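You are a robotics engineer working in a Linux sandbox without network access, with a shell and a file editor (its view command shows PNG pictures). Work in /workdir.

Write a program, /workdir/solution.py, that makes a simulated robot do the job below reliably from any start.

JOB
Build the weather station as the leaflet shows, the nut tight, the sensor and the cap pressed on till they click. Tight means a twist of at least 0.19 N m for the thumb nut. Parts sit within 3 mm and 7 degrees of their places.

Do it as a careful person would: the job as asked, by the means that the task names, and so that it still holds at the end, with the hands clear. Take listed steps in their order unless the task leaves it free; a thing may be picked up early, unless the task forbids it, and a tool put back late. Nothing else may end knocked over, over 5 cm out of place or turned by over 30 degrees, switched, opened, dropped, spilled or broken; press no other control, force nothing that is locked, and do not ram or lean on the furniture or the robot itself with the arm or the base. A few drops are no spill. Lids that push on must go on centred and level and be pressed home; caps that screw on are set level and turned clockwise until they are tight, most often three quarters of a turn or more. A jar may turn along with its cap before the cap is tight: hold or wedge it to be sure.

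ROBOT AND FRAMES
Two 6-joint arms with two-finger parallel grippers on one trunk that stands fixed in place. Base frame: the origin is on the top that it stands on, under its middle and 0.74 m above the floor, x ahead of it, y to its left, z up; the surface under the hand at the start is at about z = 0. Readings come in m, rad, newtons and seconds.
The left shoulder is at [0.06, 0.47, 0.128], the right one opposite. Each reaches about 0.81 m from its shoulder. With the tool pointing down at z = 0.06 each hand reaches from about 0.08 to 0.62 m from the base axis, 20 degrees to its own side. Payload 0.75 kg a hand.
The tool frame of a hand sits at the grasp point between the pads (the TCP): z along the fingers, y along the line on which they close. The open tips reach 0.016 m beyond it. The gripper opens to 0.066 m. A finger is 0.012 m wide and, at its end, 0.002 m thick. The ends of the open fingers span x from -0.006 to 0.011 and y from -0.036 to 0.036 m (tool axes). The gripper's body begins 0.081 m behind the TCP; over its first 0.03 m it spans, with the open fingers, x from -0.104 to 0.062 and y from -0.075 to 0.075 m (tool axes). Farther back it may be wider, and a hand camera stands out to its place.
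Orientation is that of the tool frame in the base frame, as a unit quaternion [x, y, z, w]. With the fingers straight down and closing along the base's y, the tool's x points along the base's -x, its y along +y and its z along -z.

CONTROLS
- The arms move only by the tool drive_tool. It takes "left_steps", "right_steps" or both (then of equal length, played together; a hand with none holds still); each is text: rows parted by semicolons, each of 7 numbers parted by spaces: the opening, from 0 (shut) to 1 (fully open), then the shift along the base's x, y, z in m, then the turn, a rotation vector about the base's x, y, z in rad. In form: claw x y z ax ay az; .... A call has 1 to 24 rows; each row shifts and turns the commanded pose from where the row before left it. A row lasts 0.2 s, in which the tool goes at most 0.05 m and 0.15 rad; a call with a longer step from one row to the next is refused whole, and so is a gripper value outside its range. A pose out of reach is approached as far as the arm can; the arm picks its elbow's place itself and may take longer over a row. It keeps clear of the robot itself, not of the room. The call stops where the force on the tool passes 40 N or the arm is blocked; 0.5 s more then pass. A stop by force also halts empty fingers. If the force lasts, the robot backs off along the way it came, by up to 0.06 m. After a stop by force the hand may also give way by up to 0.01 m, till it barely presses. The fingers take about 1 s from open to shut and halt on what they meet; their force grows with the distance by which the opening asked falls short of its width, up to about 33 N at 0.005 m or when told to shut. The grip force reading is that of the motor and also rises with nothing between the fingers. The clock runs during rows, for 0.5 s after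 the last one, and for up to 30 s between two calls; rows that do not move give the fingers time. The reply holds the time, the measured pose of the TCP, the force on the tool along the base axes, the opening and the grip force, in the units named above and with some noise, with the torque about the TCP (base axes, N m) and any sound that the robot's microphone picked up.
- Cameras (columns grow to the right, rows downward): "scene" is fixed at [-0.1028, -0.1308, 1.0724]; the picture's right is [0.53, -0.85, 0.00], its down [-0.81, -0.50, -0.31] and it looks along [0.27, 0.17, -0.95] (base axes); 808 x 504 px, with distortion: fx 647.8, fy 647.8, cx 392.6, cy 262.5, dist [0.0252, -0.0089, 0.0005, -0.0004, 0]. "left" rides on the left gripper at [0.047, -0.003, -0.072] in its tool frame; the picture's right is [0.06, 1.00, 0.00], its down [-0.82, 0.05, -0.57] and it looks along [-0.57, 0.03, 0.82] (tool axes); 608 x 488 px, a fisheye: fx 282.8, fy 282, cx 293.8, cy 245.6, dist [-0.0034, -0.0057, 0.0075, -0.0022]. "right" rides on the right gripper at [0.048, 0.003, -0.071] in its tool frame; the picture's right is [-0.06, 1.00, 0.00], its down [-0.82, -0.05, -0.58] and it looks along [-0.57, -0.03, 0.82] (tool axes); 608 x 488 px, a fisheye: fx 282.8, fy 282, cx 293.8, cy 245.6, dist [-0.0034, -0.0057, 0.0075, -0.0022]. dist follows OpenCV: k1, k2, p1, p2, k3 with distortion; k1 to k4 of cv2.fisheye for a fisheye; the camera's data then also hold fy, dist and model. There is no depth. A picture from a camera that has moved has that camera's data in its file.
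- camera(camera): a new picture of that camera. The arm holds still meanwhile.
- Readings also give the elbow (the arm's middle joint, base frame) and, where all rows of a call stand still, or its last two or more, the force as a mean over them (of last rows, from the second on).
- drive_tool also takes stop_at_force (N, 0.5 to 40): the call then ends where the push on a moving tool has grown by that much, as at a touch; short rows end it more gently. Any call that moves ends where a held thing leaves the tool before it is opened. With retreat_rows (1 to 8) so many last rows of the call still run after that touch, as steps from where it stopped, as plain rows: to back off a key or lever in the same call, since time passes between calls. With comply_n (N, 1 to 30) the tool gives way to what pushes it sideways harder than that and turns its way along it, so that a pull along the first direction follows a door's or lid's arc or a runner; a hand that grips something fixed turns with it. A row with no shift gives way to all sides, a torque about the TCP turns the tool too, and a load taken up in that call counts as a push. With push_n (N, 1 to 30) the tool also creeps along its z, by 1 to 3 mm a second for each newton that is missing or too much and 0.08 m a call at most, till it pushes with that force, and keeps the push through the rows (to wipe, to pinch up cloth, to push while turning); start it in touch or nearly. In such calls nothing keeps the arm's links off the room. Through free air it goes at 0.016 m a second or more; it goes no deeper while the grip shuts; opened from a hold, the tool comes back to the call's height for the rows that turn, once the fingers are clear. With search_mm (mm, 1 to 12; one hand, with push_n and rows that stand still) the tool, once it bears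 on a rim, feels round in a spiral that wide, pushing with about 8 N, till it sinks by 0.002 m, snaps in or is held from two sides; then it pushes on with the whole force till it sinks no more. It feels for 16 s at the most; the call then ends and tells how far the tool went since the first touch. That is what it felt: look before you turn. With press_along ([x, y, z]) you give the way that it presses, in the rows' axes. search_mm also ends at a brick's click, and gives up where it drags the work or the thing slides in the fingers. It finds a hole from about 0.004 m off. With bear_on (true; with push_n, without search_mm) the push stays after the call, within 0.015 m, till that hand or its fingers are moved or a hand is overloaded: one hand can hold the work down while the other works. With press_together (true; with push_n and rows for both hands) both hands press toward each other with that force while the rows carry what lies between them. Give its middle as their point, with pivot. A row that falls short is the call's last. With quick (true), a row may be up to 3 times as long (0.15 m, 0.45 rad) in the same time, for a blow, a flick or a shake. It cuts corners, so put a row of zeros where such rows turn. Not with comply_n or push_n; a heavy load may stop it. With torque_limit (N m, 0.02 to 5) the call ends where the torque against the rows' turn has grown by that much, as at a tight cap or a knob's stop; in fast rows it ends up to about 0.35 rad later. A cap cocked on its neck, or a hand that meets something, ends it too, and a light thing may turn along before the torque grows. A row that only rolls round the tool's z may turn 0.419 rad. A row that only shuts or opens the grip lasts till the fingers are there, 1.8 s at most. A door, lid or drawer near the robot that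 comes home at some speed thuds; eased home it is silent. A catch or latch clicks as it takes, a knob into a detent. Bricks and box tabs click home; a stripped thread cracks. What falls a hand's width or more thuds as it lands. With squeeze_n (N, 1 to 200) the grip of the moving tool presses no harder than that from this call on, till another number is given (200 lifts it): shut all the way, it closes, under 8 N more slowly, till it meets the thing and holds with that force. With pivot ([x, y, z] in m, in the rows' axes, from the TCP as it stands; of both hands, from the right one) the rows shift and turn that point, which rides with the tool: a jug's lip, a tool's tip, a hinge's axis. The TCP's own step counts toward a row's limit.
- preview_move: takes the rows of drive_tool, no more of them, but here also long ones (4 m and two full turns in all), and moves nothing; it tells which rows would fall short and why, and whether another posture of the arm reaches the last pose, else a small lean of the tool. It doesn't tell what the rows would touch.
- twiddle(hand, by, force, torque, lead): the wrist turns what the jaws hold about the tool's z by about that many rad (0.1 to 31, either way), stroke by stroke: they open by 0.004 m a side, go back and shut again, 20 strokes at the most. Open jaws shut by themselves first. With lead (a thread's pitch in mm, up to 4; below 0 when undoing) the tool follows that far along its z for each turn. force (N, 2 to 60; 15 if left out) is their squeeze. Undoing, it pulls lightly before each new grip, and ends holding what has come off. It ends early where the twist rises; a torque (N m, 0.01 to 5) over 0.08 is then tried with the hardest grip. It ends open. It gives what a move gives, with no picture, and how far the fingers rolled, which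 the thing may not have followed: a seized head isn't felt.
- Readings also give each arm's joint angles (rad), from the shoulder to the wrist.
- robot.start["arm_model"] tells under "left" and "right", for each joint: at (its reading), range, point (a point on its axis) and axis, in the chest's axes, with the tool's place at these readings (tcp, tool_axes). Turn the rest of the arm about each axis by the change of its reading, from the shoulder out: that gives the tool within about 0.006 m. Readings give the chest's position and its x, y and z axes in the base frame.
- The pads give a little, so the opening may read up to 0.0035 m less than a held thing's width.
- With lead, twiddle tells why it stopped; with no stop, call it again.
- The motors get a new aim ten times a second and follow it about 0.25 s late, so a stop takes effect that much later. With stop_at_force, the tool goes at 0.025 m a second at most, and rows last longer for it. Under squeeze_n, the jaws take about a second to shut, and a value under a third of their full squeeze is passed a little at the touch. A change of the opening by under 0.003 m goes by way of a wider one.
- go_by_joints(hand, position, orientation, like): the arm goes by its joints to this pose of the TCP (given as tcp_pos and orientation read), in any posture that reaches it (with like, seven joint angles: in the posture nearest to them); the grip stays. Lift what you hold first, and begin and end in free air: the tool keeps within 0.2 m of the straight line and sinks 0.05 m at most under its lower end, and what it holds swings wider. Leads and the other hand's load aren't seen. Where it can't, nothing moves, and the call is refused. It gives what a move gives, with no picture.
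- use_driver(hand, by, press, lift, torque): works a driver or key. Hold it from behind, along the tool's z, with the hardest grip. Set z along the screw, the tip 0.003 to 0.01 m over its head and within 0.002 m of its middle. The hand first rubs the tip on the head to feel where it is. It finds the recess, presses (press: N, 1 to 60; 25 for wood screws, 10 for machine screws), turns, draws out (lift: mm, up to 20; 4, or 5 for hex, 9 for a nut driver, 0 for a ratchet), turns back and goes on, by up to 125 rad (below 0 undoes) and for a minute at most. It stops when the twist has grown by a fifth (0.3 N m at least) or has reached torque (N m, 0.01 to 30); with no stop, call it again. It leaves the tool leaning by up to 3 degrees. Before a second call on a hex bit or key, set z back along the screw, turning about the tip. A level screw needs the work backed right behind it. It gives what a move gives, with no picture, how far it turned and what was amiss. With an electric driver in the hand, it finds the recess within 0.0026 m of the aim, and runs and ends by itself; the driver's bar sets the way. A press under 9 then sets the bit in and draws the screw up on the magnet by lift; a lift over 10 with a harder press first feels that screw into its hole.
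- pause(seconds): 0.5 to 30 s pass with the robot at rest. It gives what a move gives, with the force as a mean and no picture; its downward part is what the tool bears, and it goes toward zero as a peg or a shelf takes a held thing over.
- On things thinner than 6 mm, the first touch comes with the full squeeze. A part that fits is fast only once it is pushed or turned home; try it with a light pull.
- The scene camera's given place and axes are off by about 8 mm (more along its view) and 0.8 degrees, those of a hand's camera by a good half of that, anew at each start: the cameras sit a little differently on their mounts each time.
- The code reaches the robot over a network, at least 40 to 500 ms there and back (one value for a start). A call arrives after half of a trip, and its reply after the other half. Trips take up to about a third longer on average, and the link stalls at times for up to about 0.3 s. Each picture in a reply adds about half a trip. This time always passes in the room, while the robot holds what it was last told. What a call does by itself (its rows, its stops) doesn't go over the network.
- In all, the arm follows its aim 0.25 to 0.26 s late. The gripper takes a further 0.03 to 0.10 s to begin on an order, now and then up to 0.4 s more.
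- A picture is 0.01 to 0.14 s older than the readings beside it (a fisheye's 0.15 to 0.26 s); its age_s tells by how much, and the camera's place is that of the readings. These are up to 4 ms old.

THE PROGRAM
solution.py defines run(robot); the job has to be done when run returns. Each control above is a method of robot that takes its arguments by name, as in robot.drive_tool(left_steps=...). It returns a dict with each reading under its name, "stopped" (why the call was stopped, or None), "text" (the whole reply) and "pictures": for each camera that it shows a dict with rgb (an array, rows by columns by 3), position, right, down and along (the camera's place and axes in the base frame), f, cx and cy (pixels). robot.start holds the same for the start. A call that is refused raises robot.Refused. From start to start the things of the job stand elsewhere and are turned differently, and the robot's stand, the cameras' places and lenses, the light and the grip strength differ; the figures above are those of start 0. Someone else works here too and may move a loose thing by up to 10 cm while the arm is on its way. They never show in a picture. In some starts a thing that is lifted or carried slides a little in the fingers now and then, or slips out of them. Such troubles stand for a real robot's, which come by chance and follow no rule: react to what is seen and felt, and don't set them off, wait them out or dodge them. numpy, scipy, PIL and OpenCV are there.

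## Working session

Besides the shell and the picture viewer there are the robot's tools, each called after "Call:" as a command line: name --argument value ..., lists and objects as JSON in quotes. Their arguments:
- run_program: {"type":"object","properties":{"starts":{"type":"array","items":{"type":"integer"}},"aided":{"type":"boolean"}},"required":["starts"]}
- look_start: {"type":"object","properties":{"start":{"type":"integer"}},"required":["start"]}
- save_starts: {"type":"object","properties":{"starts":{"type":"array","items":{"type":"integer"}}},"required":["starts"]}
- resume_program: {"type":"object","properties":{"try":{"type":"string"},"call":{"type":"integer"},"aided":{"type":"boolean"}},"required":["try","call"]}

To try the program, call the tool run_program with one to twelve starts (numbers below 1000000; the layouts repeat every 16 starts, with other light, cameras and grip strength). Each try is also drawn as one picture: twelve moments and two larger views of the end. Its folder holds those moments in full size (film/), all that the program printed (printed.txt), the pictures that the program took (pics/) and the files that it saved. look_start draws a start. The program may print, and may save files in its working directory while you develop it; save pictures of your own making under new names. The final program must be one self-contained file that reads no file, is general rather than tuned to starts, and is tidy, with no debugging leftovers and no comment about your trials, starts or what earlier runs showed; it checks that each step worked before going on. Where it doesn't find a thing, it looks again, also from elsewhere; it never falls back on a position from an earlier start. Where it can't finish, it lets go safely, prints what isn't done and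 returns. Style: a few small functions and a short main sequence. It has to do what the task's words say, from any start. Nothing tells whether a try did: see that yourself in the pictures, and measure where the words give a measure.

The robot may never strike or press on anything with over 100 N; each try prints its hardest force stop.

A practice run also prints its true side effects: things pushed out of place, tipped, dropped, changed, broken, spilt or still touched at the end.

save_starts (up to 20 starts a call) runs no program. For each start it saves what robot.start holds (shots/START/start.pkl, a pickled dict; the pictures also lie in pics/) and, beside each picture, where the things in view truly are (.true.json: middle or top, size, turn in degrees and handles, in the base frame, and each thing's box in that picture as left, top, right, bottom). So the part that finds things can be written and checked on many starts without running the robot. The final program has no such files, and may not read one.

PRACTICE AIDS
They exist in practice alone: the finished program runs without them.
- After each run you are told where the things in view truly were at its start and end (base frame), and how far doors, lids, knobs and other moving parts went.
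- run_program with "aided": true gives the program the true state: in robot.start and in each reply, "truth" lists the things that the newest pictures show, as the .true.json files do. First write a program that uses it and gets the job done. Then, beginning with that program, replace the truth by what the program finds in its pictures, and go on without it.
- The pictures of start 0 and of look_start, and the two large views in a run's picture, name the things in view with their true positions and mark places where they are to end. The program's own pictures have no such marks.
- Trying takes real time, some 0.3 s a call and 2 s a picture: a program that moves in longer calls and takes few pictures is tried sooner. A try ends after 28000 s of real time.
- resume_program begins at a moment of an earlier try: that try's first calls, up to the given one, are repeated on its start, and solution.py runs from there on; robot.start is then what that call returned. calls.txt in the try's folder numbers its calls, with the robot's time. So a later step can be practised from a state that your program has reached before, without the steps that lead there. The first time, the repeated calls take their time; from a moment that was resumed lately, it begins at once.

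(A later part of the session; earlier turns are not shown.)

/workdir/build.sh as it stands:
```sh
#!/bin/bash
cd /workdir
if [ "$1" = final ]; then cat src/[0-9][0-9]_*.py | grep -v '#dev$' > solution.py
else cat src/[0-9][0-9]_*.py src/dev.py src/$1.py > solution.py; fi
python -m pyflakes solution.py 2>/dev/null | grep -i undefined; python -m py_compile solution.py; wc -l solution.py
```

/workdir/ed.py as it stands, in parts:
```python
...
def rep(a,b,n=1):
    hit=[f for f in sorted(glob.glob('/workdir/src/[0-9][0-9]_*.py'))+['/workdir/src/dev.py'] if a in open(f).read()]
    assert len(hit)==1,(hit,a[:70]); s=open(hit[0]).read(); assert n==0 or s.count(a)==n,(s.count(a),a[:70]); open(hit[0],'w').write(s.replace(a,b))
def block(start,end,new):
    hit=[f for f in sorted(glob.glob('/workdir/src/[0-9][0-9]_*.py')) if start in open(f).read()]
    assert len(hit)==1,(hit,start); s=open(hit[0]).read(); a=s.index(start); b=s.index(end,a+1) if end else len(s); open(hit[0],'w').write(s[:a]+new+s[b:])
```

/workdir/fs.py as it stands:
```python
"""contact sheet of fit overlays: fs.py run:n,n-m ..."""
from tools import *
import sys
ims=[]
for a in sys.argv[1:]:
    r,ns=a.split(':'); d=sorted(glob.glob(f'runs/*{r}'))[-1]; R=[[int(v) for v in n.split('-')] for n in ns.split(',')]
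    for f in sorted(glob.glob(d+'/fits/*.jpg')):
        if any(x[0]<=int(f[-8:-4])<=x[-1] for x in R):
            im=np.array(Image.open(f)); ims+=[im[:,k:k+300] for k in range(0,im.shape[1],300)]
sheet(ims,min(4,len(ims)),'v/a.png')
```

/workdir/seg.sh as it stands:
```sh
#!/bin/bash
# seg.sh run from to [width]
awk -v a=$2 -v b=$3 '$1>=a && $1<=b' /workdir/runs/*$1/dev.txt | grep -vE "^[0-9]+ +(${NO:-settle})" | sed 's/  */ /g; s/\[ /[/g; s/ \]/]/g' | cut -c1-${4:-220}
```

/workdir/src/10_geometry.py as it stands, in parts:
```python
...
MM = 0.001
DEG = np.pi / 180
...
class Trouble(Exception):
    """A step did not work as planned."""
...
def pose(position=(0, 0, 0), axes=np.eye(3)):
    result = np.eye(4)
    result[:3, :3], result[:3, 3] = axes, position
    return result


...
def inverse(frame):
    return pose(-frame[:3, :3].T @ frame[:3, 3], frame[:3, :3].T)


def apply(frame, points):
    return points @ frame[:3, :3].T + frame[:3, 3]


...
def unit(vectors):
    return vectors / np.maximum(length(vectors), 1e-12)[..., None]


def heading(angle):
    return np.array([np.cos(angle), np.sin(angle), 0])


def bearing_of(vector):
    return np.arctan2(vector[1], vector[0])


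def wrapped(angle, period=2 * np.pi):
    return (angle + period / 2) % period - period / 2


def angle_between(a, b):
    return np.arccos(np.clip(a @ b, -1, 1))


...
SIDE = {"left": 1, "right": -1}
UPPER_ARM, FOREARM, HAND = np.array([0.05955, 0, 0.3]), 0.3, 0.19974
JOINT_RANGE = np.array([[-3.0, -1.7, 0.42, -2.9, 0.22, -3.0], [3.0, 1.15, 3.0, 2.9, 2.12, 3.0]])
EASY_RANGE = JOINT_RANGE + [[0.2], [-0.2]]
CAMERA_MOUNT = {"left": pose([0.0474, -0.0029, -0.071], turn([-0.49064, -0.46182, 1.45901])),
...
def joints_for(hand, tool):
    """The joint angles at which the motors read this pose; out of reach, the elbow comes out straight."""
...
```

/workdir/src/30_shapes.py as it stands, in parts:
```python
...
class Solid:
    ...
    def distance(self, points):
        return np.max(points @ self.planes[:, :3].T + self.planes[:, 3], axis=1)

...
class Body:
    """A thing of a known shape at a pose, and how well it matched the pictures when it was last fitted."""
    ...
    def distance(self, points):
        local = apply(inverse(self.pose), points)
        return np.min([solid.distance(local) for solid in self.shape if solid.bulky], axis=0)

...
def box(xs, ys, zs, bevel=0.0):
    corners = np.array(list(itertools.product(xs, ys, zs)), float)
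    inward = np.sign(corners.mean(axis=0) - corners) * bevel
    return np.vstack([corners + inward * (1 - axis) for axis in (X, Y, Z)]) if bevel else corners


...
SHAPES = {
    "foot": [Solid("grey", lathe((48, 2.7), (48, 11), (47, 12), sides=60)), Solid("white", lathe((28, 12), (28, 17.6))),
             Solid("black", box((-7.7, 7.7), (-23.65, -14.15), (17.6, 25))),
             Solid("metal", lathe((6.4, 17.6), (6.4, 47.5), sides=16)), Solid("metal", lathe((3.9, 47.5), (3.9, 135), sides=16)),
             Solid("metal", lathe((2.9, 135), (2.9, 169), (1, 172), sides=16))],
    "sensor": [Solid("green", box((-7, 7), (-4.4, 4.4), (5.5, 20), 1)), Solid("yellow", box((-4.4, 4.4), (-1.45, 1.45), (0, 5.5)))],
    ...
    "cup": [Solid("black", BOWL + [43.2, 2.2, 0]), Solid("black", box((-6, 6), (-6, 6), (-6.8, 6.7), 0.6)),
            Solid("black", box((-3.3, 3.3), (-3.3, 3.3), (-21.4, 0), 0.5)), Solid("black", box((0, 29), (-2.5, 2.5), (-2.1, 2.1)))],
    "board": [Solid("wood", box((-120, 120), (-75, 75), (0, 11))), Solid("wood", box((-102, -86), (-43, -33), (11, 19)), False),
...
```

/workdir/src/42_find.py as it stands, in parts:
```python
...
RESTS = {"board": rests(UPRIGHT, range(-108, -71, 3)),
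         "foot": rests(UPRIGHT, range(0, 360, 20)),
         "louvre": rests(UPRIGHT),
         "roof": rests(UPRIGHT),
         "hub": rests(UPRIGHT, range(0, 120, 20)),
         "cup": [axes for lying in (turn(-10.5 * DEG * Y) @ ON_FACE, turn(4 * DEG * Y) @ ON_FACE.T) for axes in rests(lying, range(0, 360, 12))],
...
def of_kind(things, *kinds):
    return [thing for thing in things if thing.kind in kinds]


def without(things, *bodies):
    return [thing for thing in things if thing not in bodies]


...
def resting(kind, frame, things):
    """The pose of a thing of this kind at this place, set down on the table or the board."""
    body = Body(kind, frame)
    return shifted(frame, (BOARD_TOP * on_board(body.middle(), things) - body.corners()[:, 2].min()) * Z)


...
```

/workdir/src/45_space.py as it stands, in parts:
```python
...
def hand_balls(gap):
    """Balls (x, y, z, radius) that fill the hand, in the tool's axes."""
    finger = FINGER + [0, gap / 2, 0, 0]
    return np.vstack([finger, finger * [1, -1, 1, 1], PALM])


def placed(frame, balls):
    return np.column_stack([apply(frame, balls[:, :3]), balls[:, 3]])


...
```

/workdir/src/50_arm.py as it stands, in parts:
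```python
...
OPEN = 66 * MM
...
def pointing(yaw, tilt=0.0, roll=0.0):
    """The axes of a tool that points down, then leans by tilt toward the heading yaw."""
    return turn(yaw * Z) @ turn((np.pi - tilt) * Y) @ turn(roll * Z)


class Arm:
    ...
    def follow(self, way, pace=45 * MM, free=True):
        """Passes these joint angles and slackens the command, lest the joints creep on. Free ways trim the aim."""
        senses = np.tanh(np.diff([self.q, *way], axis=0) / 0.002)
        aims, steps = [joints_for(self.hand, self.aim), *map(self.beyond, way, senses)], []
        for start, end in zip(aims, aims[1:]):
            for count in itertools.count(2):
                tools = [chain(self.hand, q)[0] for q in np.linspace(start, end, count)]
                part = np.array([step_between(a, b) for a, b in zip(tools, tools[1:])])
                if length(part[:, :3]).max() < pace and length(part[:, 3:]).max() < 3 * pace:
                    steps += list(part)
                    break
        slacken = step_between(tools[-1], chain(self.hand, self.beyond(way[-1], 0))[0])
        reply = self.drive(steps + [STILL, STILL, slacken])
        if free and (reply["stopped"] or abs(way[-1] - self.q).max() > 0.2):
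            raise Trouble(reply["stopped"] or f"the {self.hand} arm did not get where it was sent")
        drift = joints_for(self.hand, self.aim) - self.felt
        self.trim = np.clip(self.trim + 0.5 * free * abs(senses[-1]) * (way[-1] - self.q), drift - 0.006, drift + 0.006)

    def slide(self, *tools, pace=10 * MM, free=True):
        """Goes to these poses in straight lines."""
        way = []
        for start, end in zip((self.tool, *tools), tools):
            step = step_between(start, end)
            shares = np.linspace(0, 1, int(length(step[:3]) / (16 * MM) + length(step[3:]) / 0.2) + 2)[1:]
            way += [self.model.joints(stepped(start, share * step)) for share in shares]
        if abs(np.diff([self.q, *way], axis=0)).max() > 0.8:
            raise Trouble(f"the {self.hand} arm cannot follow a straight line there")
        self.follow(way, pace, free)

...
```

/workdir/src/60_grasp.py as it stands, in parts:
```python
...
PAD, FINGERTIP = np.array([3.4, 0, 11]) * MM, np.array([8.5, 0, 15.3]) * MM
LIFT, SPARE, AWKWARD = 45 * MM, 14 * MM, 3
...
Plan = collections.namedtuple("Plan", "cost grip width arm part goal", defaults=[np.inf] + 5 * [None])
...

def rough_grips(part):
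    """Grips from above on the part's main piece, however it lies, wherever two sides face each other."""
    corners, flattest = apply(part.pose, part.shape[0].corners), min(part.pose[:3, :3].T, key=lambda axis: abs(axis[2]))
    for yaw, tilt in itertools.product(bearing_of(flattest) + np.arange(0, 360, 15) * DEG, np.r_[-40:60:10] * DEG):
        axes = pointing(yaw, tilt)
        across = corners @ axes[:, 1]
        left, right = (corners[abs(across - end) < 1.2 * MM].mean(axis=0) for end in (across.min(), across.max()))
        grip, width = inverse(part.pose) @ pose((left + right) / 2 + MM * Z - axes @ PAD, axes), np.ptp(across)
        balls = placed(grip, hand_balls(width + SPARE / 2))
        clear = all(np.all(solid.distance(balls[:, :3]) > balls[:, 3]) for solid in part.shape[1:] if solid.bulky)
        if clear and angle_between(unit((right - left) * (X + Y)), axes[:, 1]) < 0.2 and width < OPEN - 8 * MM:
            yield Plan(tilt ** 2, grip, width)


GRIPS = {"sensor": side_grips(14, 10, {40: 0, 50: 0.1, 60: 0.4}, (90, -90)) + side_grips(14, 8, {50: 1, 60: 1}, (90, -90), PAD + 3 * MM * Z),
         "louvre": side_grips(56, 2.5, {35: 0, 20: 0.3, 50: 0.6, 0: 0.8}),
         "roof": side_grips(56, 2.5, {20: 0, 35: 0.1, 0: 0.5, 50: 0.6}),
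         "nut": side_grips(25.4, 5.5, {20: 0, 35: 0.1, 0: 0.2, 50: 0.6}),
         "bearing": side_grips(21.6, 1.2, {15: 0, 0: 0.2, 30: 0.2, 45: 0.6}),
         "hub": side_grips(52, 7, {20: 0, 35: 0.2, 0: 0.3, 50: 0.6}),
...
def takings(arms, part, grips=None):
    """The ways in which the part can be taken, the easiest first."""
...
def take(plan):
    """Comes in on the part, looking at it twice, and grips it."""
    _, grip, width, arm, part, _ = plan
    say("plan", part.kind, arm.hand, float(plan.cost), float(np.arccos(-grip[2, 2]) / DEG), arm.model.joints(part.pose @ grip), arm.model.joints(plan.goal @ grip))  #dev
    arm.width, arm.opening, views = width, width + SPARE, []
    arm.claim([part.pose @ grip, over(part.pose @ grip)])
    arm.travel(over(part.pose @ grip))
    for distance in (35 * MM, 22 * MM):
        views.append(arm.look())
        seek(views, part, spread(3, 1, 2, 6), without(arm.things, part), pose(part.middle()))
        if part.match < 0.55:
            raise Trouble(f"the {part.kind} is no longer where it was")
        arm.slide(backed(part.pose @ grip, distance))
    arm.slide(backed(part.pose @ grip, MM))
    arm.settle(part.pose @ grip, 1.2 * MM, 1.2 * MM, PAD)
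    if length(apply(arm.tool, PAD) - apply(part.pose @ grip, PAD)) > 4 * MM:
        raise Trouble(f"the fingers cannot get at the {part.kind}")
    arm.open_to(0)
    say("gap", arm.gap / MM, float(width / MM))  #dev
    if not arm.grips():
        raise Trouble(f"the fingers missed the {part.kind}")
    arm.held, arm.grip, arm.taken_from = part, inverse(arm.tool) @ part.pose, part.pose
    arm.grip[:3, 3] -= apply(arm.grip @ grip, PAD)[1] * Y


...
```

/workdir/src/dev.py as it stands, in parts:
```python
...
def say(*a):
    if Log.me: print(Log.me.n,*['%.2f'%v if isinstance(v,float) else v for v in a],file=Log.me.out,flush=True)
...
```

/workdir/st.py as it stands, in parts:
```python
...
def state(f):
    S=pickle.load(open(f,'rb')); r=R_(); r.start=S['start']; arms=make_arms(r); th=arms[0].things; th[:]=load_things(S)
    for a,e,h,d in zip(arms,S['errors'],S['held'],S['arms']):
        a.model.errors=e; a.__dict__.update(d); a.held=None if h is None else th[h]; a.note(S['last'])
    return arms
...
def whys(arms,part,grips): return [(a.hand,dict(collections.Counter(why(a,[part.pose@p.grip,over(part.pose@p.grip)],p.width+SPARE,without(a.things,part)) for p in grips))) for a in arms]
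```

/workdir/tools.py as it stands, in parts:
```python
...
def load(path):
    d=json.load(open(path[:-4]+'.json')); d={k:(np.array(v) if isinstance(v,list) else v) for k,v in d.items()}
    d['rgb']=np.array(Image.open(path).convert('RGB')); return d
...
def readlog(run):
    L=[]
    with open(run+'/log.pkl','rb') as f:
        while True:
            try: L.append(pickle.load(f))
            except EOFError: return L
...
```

```bash
cd /workdir && export OMP_NUM_THREADS=1 && python - <<'E'
from st import *
S=pickle.load(open('shots/0/start.pkl','rb')); m=S['arm_model']['left']
print([ (j['at'],j['range']) for j in m['joints']] if 'joints' in m else m)
print(joints_for('left',pose(S['left_tcp_pos'],Rotation.from_quat(S['left_orientation']).as_matrix())))
Q=[]
for d in glob.glob('runs/03[013]*'):
    for l in readlog(d):
        r=l[3]
        if 'left_tcp_pos' in r:
            for h in SIDE: Q.append(joints_for(h,pose(r[h+'_tcp_pos'],Rotation.from_quat(r[h+'_orientation']).as_matrix())))
Q=np.array(Q); print(Q.min(0),Q.max(0))
E
./seg.sh 033_start57 64 150 230 | grep -v stock| head -30; ./seg.sh 033_start58 860 880 230; cat ed.py
```

```text
{'at': [0.95627, 0.54594, 0.0, 0.81001, 0.00192, 1.80362, 0.94946], 'range': [[-3.05433, 3.05433], [-1.81514, 1.22173], [0.0, 0.0], [0.03491, 3.10669], [-3.05433, 3.05433], [-1.8326, 2.19911], [-3.05433, 3.05433]], 'point': [[0.06, 0.47, -0.048], [0.06, 0.47, 0.0], [0.06, 0.47, 0.0], [0.1792, 0.3012, 0.2255], [0.2918, 0.1415, 0.2682], [0.3481, 0.0617, 0.2895], [0.3469, 0.0631, 0.1848]], 'axis': [[0.0, 0.0, -1.0], [0.817, 0.5766, 0.0], [0.0, 0.0, 0.0], [0.817, 0.5766, 0.0], [-0.5633, 0.7982, -0.2133], [0.8173, 0.5762, -0.0019], [0.0119, -0.0136, 0.9998]], 'slides': [False, False, False, False, False, False, False], 'tcp': [0.3459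, 0.0644, 0.0898], 'tool_axes': [[-0.9999, 0.0064, 0.0112], [0.0066, 0.9999, 0.0135], [-0.0111, 0.0136, -0.9998]]}
[-0.96  0.55  0.81 -0.    1.8  -0.95]
[-3.06 -1.06  0.29 -2.6   0.11 -3.07] [2.2  1.08 2.88 2.82 2.19 2.93]
64 STEP the sensor
65 SAVE 0 t=159 cpu=55
65 plan sensor right 6.98 105.03 [0.72 -0.13 2.57 -0.16 1.05 -0.31] [0.65 0.48 1.66 -0.29 1.13 -1.32]
67 seek take sensor 0.80/131 d[-0.4 -0.3 -0.2 0.9 -0.2 0.7]
69 seek take sensor 0.96/302 d[0.3 0.3 -0.7 2.6 -1. -0.3]
78 TROUBLE the fingers cannot get at the sensor ['succeeds', 'mount_sensor', 'put_on', 'bring', 'choose', 'lay_out', 'take']
79 SAVE t78 t=183 cpu=57
141 TROUBLE no hand can bring the sensor to its place ['succeeds', 'mount_sensor', 'put_on', 'bring']
142 SAVE t141 t=336 cpu=85
860 seek observe rotor 0.83/1198 d[-0.7 0.8 -0.4 -0.1 -0.1 -0.2]
860 fit observe rotor 0.83/1203 d[-0.5 0.4 -0.1 0. 0.1 -0.]
860 fit sits cup 0.86/498 d[0. -0.5 1.1 5.2 3.4 0.9] rotor 0.83/1189 d[0.1 -0.1 0. -0. 0. 0.] rel [-8.6 -15.2 28.9] [3.3 -5.2] -119
860 seated cup [0.43 0.19 1.07] 6.18
860 STEP cup 3
861 SAVE 12 t=1676 cpu=345
861 watch 0.52 False
863 watch 0.25 False
866 seek observe rotor 0.81/1613 d[2.8 -1.1 0.7 -0.3 -0.4 0.1]
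866 fit observe rotor 0.81/1607 d[0.1 -0.2 -0.1 -0.1 -0.1 -0.1]
866 plan cup right 0.21 107.59 [0.61 -0.2 2.53 0.02 0.81 1.51] [1.35 0.32 1.88 -0.08 1.24 1.49]
868 seek take cup 0.87/365 d[-0.3 -0.2 -0. -0.4 0.5 -0.3]
870 seek take cup 0.87/840 d[-0.1 0. -0.1 -0.5 0.9 0.]
874 gap 3.80 31.59
874 TROUBLE the fingers missed the cup ['succeeds', 'mount_cup', 'put_on', 'bring', 'choose', 'lay_out', 'take']
875 SAVE t874 t=1722 cpu=365
import glob
def rep(a,b,n=1):
    hit=[f for f in sorted(glob.glob('/workdir/src/[0-9][0-9]_*.py'))+['/workdir/src/dev.py'] if a in open(f).read()]
    assert len(hit)==1,(hit,a[:70]); s=open(hit[0]).read(); assert n==0 or s.count(a)==n,(s.count(a),a[:70]); open(hit[0],'w').write(s.replace(a,b))
def block(start,end,new):
    hit=[f for f in sorted(glob.glob('/workdir/src/[0-9][0-9]_*.py')) if start in open(f).read()]
    assert len(hit)==1,(hit,start); s=open(hit[0]).read(); a=s.index(start); b=s.index(end,a+1) if end else len(s); open(hit[0],'w').write(s[:a]+new+s[b:])
```

```bash
cd /workdir && export OMP_NUM_THREADS=1 && NO=xxx ./seg.sh 033_start57 69 79 230 | grep -v stock| head -14; grep stock runs/033_start57/dev.txt | grep -o "^[0-9]*\|sensor.*" | tr '\n' ' '; NO=xxx ./seg.sh 033_start57 200 235 200 | grep -v stock | head -24;  NO=xxx ./seg.sh 033_start58 870 874 230; ./seg.sh 033_start58 930 965 200 | grep -v stock;  python fs.py 033_start57:69 033_start58:870 030_start32:815-822
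```

```text
69 seek take sensor 0.96/302 d[0.3 0.3 -0.7 2.6 -1. -0.3]
71 settle [-1.01 -0.89 -2.19] [-0.01 0.36 -0.]
72 settle [-1.04 -0.94 -2.08] [-0.22 0.51 0.15]
73 settle [-1.34 -0.89 -1.98] [-0.6 0.77 -0.37]
74 settle [-1.34 -0.89 -2.09] [-0.6 0.77 -0.37]
75 settle [-1.32 -0.98 -2.08] [-0.54 0.68 -0.36]
76 settle [-1.3 -0.96 -2.08] [-0.46 0.59 -0.26]
77 settle [-1.36 -1.03 -2.08] [-0.32 0.41 -0.15]
78 TROUBLE the fingers cannot get at the sensor ['succeeds', 'mount_sensor', 'put_on', 'bring', 'choose', 'lay_out', 'take']
79 SAVE t78 t=183 cpu=57
64 sensor 1.00 [ 194. -384.    5.] 141 sensor 0.99 [ 194. -384.    4.] 208 sensor 0.99 [ 194. -383.    5.] 208 plan sensor right 7.99 104.78 [0.72 -0.13 2.57 -0.16 1.05 -0.31] [0.69 0.35 1.88 -0.33 0.91 -1.73]
210 seek take sensor 0.79/131 d[-0.3 -0.2 -0.3 1. -0.3 1.3]
212 seek take sensor 0.99/303 d[-0.1 -0.1 -0.6 2.8 -1. -0.3]
214 settle [-0.32 -1.75 -2.48] [-0.06 0.39 -0.37]
215 settle [-0.31 -1.86 -2.47] [-0.05 0.41 -0.22]
216 settle [-0.35 -1.8 -2.48] [0.33 0.26 -0.12]
217 settle [-0.41 -1.85 -2.38] [0.04 0.47 -0.23]
219 gap 13.00 14.23
226 handy foot inf inf 1.91 [190. 20. 0.] 4.48 4.87
226 plan foot left 4.87 20.00 [-1.38 0.46 1.17 -0.38 1.32 1.09] [-1.13 0.42 1.23 -0.42 1.55 1.79]
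228 seek take foot 0.96/688 d[-0. 0.4 0.5 0.3 -0.2 -0.]
230 seek take foot 0.96/1537 d[-0. -0.2 0. 0.1 -0. -0.]
232 settle [-0.29 0.03 -0.73] [-0.1 -0.13 0.04]
233 gap 5.50 5.80
870 seek take cup 0.87/840 d[-0.1 0. -0.1 -0.5 0.9 0.]
872 settle [0.32 0.44 -1.8] [0.07 0.06 -0.07]
873 settle [0.01 -0.28 -0.41] [-0.25 0.46 0.02]
874 gap 3.80 31.59
874 TROUBLE the fingers missed the cup ['succeeds', 'mount_cup', 'put_on', 'bring', 'choose', 'lay_out', 'take']
943 watch 0.28 False
944 watch 0.52 False
947 seek observe rotor 0.84/1910 d[1.8 -0.5 -1. -0.8 0.7 0.3]
947 fit observe rotor 0.84/1910 d[-0.1 -0.2 -0.1 -0. 0.1 -0.]
947 handy rotor 0.00 inf 0.00 [224.75 31.37 139.4] 2.97 3.25
947 plan rotor left 3.25 0.00 [-1.24 0.38 1.27 0.06 1.46 0.3] [-1.25 0.38 1.26 0.07 1.47 2.15]
950 seek take rotor 0.91/925 d[0.6 0. -0.2 -0.5 -0.4 -0.2]
952 seek take rotor 0.87/2134 d[-0.2 0.1 0. 0.1 0.2 -0.]
955 gap 50.60 52.00
960 watch 0.58 False
961 watch 0.26 False
965 seek observe rotor 0.77/1338 d[0.5 0.7 0.2 -0.2 0.2 0.3]
965 fit observe rotor 0.76/1335 d[-0. 0. 0. 0. 0.1 -0.1]
```

View /workdir/v/a.png

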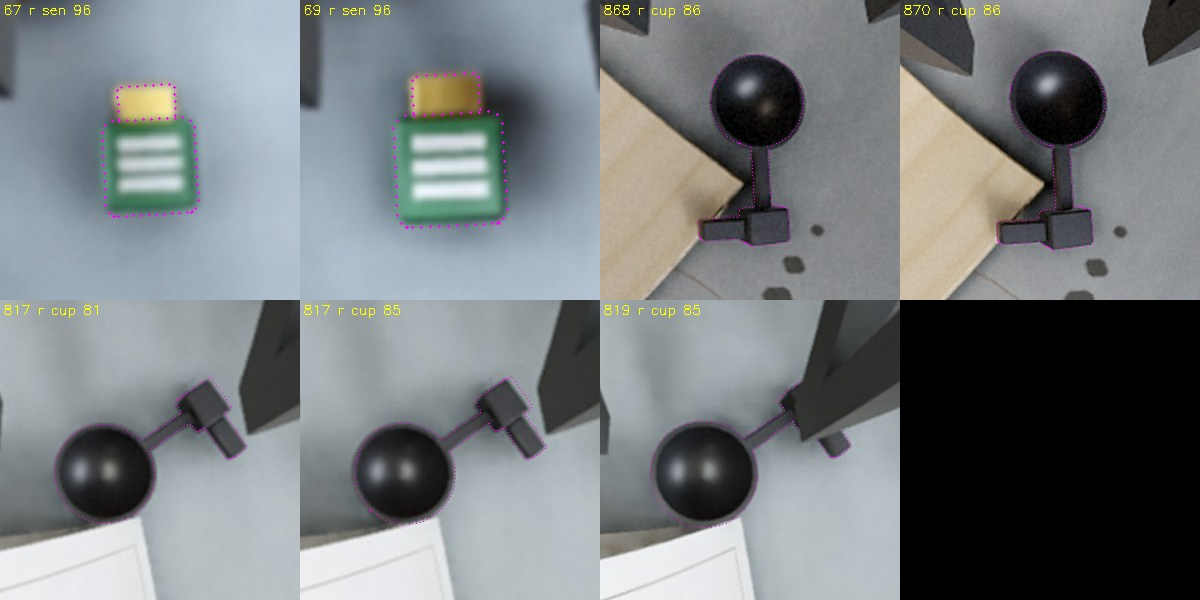

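```bash
cd /workdir && export OMP_NUM_THREADS=1
python - <<'E'
from ed import *
rep("JOINT_RANGE = np.array([[-3.0, -1.7, 0.42, -2.9, 0.22, -3.0], [3.0, 1.15, 3.0, 2.9, 2.12, 3.0]])\n",
    "FULL_RANGE = np.array([[-3.03, -1.8, 0.25, -3.03, 0.05, -3.03], [3.03, 1.21, 3.1, 3.03, 2.18, 3.03]])\nJOINT_RANGE = np.array([[-3.0, -1.7, 0.42, -2.85, 0.22, -2.85], [3.0, 1.15, 3.0, 2.85, 2.12, 2.85]])\n")
rep('''        senses = np.tanh(np.diff([self.q, *way], axis=0) / 0.002)
''','''        way = np.clip(way, *FULL_RANGE)
        senses = np.tanh(np.diff([self.q, *way], axis=0) / 0.002)
''')
block('''        if free and (reply["stopped"] or abs(way[-1]''','''    def slide(''','''        drift = np.clip(wrapped(joints_for(self.hand, self.aim) - self.felt), -0.05, 0.05)
        say("drift", drift) if abs(drift).max() > 0.04 else 0  #dev
        self.trim = np.clip(self.trim + 0.5 * free * abs(senses[-1]) * (way[-1] - self.q), drift - 0.006, drift + 0.006)
        if free and (reply["stopped"] or abs(way[-1] - self.q).max() > 0.2):
            raise Trouble(reply["stopped"] or f"the {self.hand} arm did not get where it was sent")

''')
block('def rough_grips(part):','GRIPS = {','''def rough_grips(part):
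    """Grips from above on any piece of the part, however it lies, wherever two sides face each other."""
    flattest = min(part.pose[:3, :3].T, key=lambda axis: abs(axis[2]))
    for piece, yaw, tilt in itertools.product(part.shape, bearing_of(flattest) + np.r_[0:360:15] * DEG, np.r_[-40:60:10] * DEG):
        corners, axes = apply(part.pose, piece.corners), pointing(yaw, tilt)
        across = corners @ axes[:, 1]
        left, right = (corners[abs(across - end) < 1.2 * MM].mean(axis=0) for end in (across.min(), across.max()))
        if piece.bulky and angle_between(unit((right - left) * (X + Y)), axes[:, 1]) < 0.2 and np.ptp(across) < OPEN - 8 * MM:
            grip = inverse(part.pose) @ pose((left + right) / 2 + (1.5 + 3 * abs(tilt)) * MM * Z - axes @ PAD, axes)
            balls = placed(grip, hand_balls(np.ptp(across) + SPARE / 2))
            if all(np.all(other.distance(balls[:, :3]) > balls[:, 3]) for other in without(part.shape, piece) if other.bulky):
                yield Plan(tilt ** 2 + 6 * np.ptp(across) / OPEN, grip, np.ptp(across))


''')
rep("apply(part.pose @ grip, PAD)) > 4 * MM","apply(part.pose @ grip, PAD)) > 5 * MM")
E
./build.sh f; cat > t50.py <<'E'
from st import *
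import time
for r,s,k in [('033_start57','0','sensor'),('033_start57','t78','sensor'),('033_start57','t141','sensor'),('031_start41','0','sensor'),('033_start58','12','cup'),('030_start32','t822','cup')]:
    arms=state(f'runs/{r}/state_{s}.pkl'); p=of_kind(arms[0].things,k)[0]; t=time.time(); G=list(rough_grips(p)); P=takings(arms,p,G+GRIPS[k])
    print(r,s,(p.pose[:3,3]/MM).round(),len(G),'%.1fs'%(time.time()-t),[(round(q.cost,1),round(q.width/MM),round(np.arccos(-(p.pose@q.grip)[2,2])/DEG)) for q in P[:5]],whys(arms,p,G)[1])
E
python t50.py | sed 's/np.float64//g'
```

```text
1832 solution.py
033_start57 0 [ 194. -384.    5.] 80 0.1s [((2.0), 9, 20), ((2.5), 19, 30), ((2.7), 9, 30), ((3.0), 9, 10), ((3.6), 19, 20)] ('right', {'ok': 10, 'barred': 19, 'self': 26, 'slack2': 8, 'jump': 2, 'range': 4, 'slack5': 10, 'board:palm': 1})
033_start57 t78 [ 194. -384.    4.] 79 0.1s [((2.8), 9, 20), ((3.4), 19, 30), ((3.6), 9, 30), ((4.1), 9, 10), ((4.6), 9, 20)] ('right', {'slack2': 8, 'self': 26, 'barred': 17, 'slack5': 10, 'board:finger': 1, 'ok': 9, 'jump': 2, 'range': 5, 'board:palm': 1})
033_start57 t141 [ 194. -384.    4.] 79 0.1s [((2.5), 9, 20), ((2.8), 20, 30), ((3.3), 9, 30), ((3.6), 9, 10), ((4.0), 20, 20)] ('right', {'slack2': 8, 'self': 27, 'barred': 17, 'slack5': 9, 'board:finger': 1, 'ok': 9, 'jump': 2, 'range': 5, 'board:palm': 1})
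031_start41 0 [ 194. -383.    5.] 80 0.1s [((2.1), 9, 20), ((2.6), 19, 30), ((2.7), 9, 30), ((3.4), 9, 10), ((3.7), 19, 20)] ('right', {'ok': 9, 'barred': 16, 'self': 29, 'slack2': 8, 'jump': 2, 'range': 4, 'slack5': 11, 'board:palm': 1})/workdir/t50.py:5: RuntimeWarning: invalid value encountered in arccos
  print(r,s,(p.pose[:3,3]/MM).round(),len(G),'%.1fs'%(time.time()-t),[(round(q.cost,1),round(q.width/MM),round(np.arccos(-(p.pose@q.grip)[2,2])/DEG)) for q in P[:5]],whys(arms,p,G)[1])
Traceback (most recent call last):
  File "/workdir/t50.py", line 5, in <module>
    print(r,s,(p.pose[:3,3]/MM).round(),len(G),'%.1fs'%(time.time()-t),[(round(q.cost,1),round(q.width/MM),round(np.arccos(-(p.pose@q.grip)[2,2])/DEG)) for q in P[:5]],whys(arms,p,G)[1])
                                                                                                           ~~~~~^^^^^^^^^^^^^^^^^^^^^^^^^^^^^^^^^^^^^^
ValueError: cannot convert float NaN to integer
```

```bash
cd /workdir && export OMP_NUM_THREADS=1 && python - <<'E'
from ed import *
block('def rough_grips(part):','GRIPS = {','''def facing_sides(corners, yaw):
    """The middle and the width between the sides that run along this heading, or None unless they are broad and face each other."""
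    along, across = corners @ heading(yaw), corners @ heading(yaw + np.pi / 2)
    left, right = (abs(across - end) < 1.2 * MM for end in (across.min(), across.max()))
    if min(np.ptp(along[left]), np.ptp(along[right])) > 4 * MM and abs(along[left].mean() - along[right].mean()) < 0.2 * np.ptp(across):
        return (corners[left].mean(axis=0) + corners[right].mean(axis=0)) / 2, np.ptp(across)


def rough_grips(part):
    """Grips from above on any piece of the part, however it lies. Narrow ones hold best."""
    flattest, pieces = min(part.pose[:3, :3].T, key=lambda axis: abs(axis[2])), [piece for piece in part.shape if piece.bulky]
    for piece, yaw, tilt in itertools.product(pieces, bearing_of(flattest) + np.r_[0:360:15] * DEG, np.r_[-40:60:10] * DEG):
        if sides := facing_sides(apply(part.pose, piece.corners), yaw):
            (middle, width), axes = sides, pointing(yaw, tilt)
            grip = inverse(part.pose) @ pose(middle + (1.5 + 3 * abs(tilt)) * MM * Z - axes @ PAD, axes)
            balls = placed(grip, np.vstack([hand_balls(width + 2 * MM), hand_balls(width + SPARE / 2)]))
            if width < OPEN - 8 * MM and all(np.all(other.distance(balls[:, :3]) > balls[:, 3]) for other in without(pieces, piece)):
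                yield Plan(tilt ** 2 + 6 * width / OPEN, grip, width)


''')
E
./build.sh f; sed -i 's/np.arccos(-(p.pose@q.grip)\[2,2\])/angle_between(-Z,(p.pose@q.grip)[:3,2])/' t50.py; python t50.py | sed 's/np.float64//g'
```

```text
1838 solution.py
033_start57 0 [ 194. -384.    5.] 20 0.0s [((4.1), 14, 20), ((4.6), 14, 30), ((6.7), 14, 40)] ('right', {'ok': 3, 'barred': 4, 'self': 7, 'slack2': 3, 'slack5': 3})
033_start57 t78 [ 194. -384.    4.] 20 0.0s [((4.7), 14, 20), ((5.2), 14, 30), ((7.5), 14, 40)] ('right', {'slack2': 3, 'self': 7, 'barred': 4, 'slack5': 3, 'ok': 3})
033_start57 t141 [ 194. -384.    4.] 20 0.0s [((4.4), 15, 20), ((4.9), 15, 30), ((7.1), 15, 40)] ('right', {'slack2': 3, 'self': 7, 'barred': 4, 'slack5': 3, 'ok': 3})
031_start41 0 [ 194. -383.    5.] 20 0.0s [((4.1), 14, 20), ((4.7), 14, 30), ((6.7), 14, 40)] ('right', {'ok': 3, 'barred': 4, 'self': 7, 'slack2': 3, 'slack5': 3})
033_start58 12 [ 203. -310.    9.] 207 0.4s [((2.8), 31, 0), ((2.8), 31, 0), ((2.9), 31, 0), ((2.9), 31, 0), ((2.9), 31, 0)] ('right', {'ok': 148, 'barred': 26, 'self': 6, 'jump': 3, 'slack5': 9, 'range': 2, 'board:finger': 13})
030_start32 t822 [ 429. -269.    8.] 206 0.3s [((2.9), 32, 10), ((3.0), 32, 20), ((3.0), 32, 20), ((3.0), 32, 20), ((3.0), 32, 20)] ('right', {'leaflet:palm': 96, 'ok': 37, 'leaflet:finger': 40, 'range': 14, 'jump': 6, 'slack5': 13})
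```

```bash
cd /workdir && export OMP_NUM_THREADS=1 && python - <<'E'
from ed import *
rep('box((0, 29), (-2.5, 2.5), (-2.1, 2.1))','box((4, 29), (-2.5, 2.5), (-2.1, 2.1))')
rep('tilt ** 2 + 6 * width / OPEN','tilt ** 2 + 10 * width / OPEN')
E
./build.sh f; cat >> t50.py <<'E'
    print(collections.Counter(round(g.width/MM) for g in G))
E
python t50.py | sed 's/np.float64//g' | tail -4
```

```text
1838 solution.py
033_start58 12 [ 203. -310.    9.] 207 0.4s [((4.7), 31, 0), ((4.7), 31, 0), ((4.8), 31, 0), ((4.8), 31, 0), ((4.8), 31, 10)] ('right', {'ok': 148, 'barred': 26, 'self': 6, 'jump': 3, 'slack5': 9, 'range': 2, 'board:finger': 13})
Counter({32: 134, 31: 60, 6: 13})
030_start32 t822 [ 429. -269.    8.] 206 0.3s [((4.9), 32, 10), ((4.9), 32, 20), ((4.9), 32, 20), ((4.9), 32, 20), ((5.0), 32, 20)] ('right', {'leaflet:palm': 96, 'ok': 37, 'leaflet:finger': 40, 'range': 14, 'jump': 6, 'slack5': 13})
Counter({32: 206})
```

```bash
cd /workdir && export OMP_NUM_THREADS=1 && python - <<'E'
from st import *
arms=state('runs/033_start58/state_12.pkl'); p=of_kind(arms[0].things,'cup')[0]
print(p.pose[:3,:3]); p.shape=SHAPES['cup']
print(collections.Counter(round(g.width/MM) for g in rough_grips(p)))
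P=takings(arms,p,list(rough_grips(p))); print([(round(float(q.cost),1),round(q.width/MM),round(angle_between(-Z,(p.pose@q.grip)[:3,2])/DEG)) for q in P[:5]])
arms=state('runs/030_start32/state_t822.pkl'); p=of_kind(arms[0].things,'cup')[0]; p.shape=SHAPES['cup']
P=takings(arms,p,list(rough_grips(p))); print([(round(float(q.cost),1),round(q.width/MM),round(angle_between(-Z,(p.pose@q.grip)[:3,2])/DEG)) for q in P[:5]])
E
```

```text
[[ 0.64 -0.32 -0.7 ]
 [-0.76 -0.09 -0.65]
 [ 0.14  0.94 -0.3 ]]
Counter({32: 134, 31: 60, 6: 16})
[(3.7, 6, 40), (3.8, 6, 40), (4.7, 31, 0), (4.7, 31, 0), (4.8, 31, 0)]
[(4.9, 32, 10), (4.9, 32, 20), (4.9, 32, 20), (4.9, 32, 20), (5.0, 32, 20)]
```

```bash
cd /workdir && export OMP_NUM_THREADS=1 && python - <<'E'
from st import *
for axes in (RESTS['cup'][0],RESTS['cup'][30]):
    p=Body('cup',resting('cup',pose([.3,-.2,0],axes),[])); piece=p.shape[3]
    m,w=facing_sides(apply(p.pose,piece.corners),0); print(m/MM,w/MM)
    for yaw in (0,np.pi):
      for tilt in np.r_[-20:30:20]*DEG:
        ax=pointing(yaw,tilt); grip=inverse(p.pose)@pose(m+(1.5+3*abs(tilt))*MM*Z-ax@PAD,ax); B=placed(grip,hand_balls(w+2*MM))
        print(round(tilt/DEG),[(round(float((o.distance(B[:,:3])-B[:,3]).min()/MM),1),int((o.distance(B[:,:3])-B[:,3]).argmin())) for o in p.shape[:3]])
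E
```

```text
[ 316.22 -200.      9.89] 4.1999999999999815
-20 [(-0.5, 2), (4.9, 1), (7.6, 1)]
0 [(0.8, 2), (4.3, 3), (7.4, 3)]
20 [(2.7, 13), (2.4, 3), (6.0, 3)]
-20 [(3.7, 14), (0.9, 2), (4.6, 13)]
0 [(2.2, 14), (2.7, 2), (6.5, 13)]
20 [(0.7, 14), (4.9, 0), (7.6, 11)]
[ 316.46 -200.      5.21] 4.1999999999999815
-20 [(3.2, 2), (4.4, 1), (7.1, 12)]
0 [(5.2, 2), (2.4, 3), (5.5, 14)]
20 [(5.6, 0), (0.6, 3), (3.8, 14)]
-20 [(5.6, 1), (-0.9, 2), (2.3, 2)]
0 [(5.6, 12), (0.8, 2), (4.3, 2)]
20 [(4.8, 14), (3.8, 2), (7.1, 0)]
```

```bash
cd /workdir && export OMP_NUM_THREADS=1 && grep -E "gap [0-9.]+ 3[0-9]\." runs/03*/dev.txt; python - <<'E'
from st import *
for r,s in (('033_start58','12'),('033_start50','12'),('031_start34','12'),('031_start42','12'),('030_start32','t822')):
    arms=state(f'runs/{r}/state_{s}.pkl'); p=of_kind(arms[0].things,'cup')[0]; p.shape=SHAPES['cup']; G=list(rough_grips(p))
    P=takings(arms,p,G+GRIPS['cup']); print(r,(p.pose[:3,3]/MM).round(),p.pose[2,:3],collections.Counter(round(g.width/MM) for g in G),[(round(float(q.cost),1),round(q.width/MM),round(angle_between(-Z,(p.pose@q.grip)[:3,2])/DEG)) for q in P[:4]],whys(arms,p,GRIPS['cup']))
E
```

```text
runs/030_start32/dev.txt:690 gap 31.30 32.14
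runs/030_start32/dev.txt:772 gap 32.00 32.28
runs/030_start32/dev.txt:822 gap 0.00 32.06
runs/030_start32/dev.txt:903 gap 32.00 32.06
runs/031_start34/dev.txt:705 gap 32.30 32.13
runs/031_start36/dev.txt:721 gap 31.70 32.23
runs/031_start42/dev.txt:589 gap 31.90 32.06
runs/031_start42/dev.txt:737 gap 31.40 31.83
runs/031_start44/dev.txt:758 gap 32.60 32.17
runs/031_start44/dev.txt:826 gap 32.20 32.40
runs/031_start46/dev.txt:696 gap 31.50 32.32
runs/031_start47/dev.txt:911 gap 31.40 32.16
runs/031_start47/dev.txt:1043 gap 31.80 32.22
runs/031_start47/dev.txt:1130 gap 32.00 32.30
runs/033_start50/dev.txt:720 gap 32.30 32.21
runs/033_start57/dev.txt:874 gap 32.30 32.06
runs/033_start58/dev.txt:802 gap 31.50 31.99
runs/033_start58/dev.txt:874 gap 3.80 31.59
runs/033_start60/dev.txt:664 gap 32.50 32.29
runs/033_start60/dev.txt:820 gap 32.20 32.38
033_start58 [ 203. -310.    9.] [ 0.14  0.94 -0.3 ] Counter({32: 134, 31: 60, 6: 16}) [(3.7, 6, 40), (3.8, 6, 40), (4.7, 31, 0), (4.7, 31, 0)] [('left', {'range': 16}), ('right', {'barred': 12, 'range': 4})]
033_start50 [ 367. -112.    6.] [ 0.21  0.98 -0.02] Counter({32: 195, 4: 12}) [(4.8, 32, 0), (4.8, 32, 0), (4.9, 32, 0), (4.9, 32, 10)] [('left', {'range': 16}), ('right', {'board:finger': 12, 'range': 4})]
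031_start34 [ 366. -113.    4.] [ 0.24  0.94 -0.24] Counter({32: 151, 31: 60, 17: 1, 8: 1}) [(4.8, 32, 0), (4.8, 32, 10), (4.8, 32, 0), (4.8, 32, 0)] [('left', {'range': 16}), ('right', {'board:finger': 12, 'range': 4})]
031_start42 [ 203. -311.    9.] [ 0.11  0.94 -0.33] Counter({32: 107, 31: 80, 6: 14}) [(4.7, 31, 0), (4.7, 31, 0), (4.7, 31, 0), (4.7, 31, 0)] [('left', {'range': 16}), ('right', {'barred': 12, 'range': 4})]
030_start32 [ 429. -269.    8.] [0.24 0.97 0.11] Counter({32: 206}) [(4.9, 32, 10), (4.9, 32, 20), (4.9, 32, 20), (4.9, 32, 20)] [('left', {'range': 16}), ('right', {'slack5': 6, 'leaflet:palm': 6, 'range': 4})]
```

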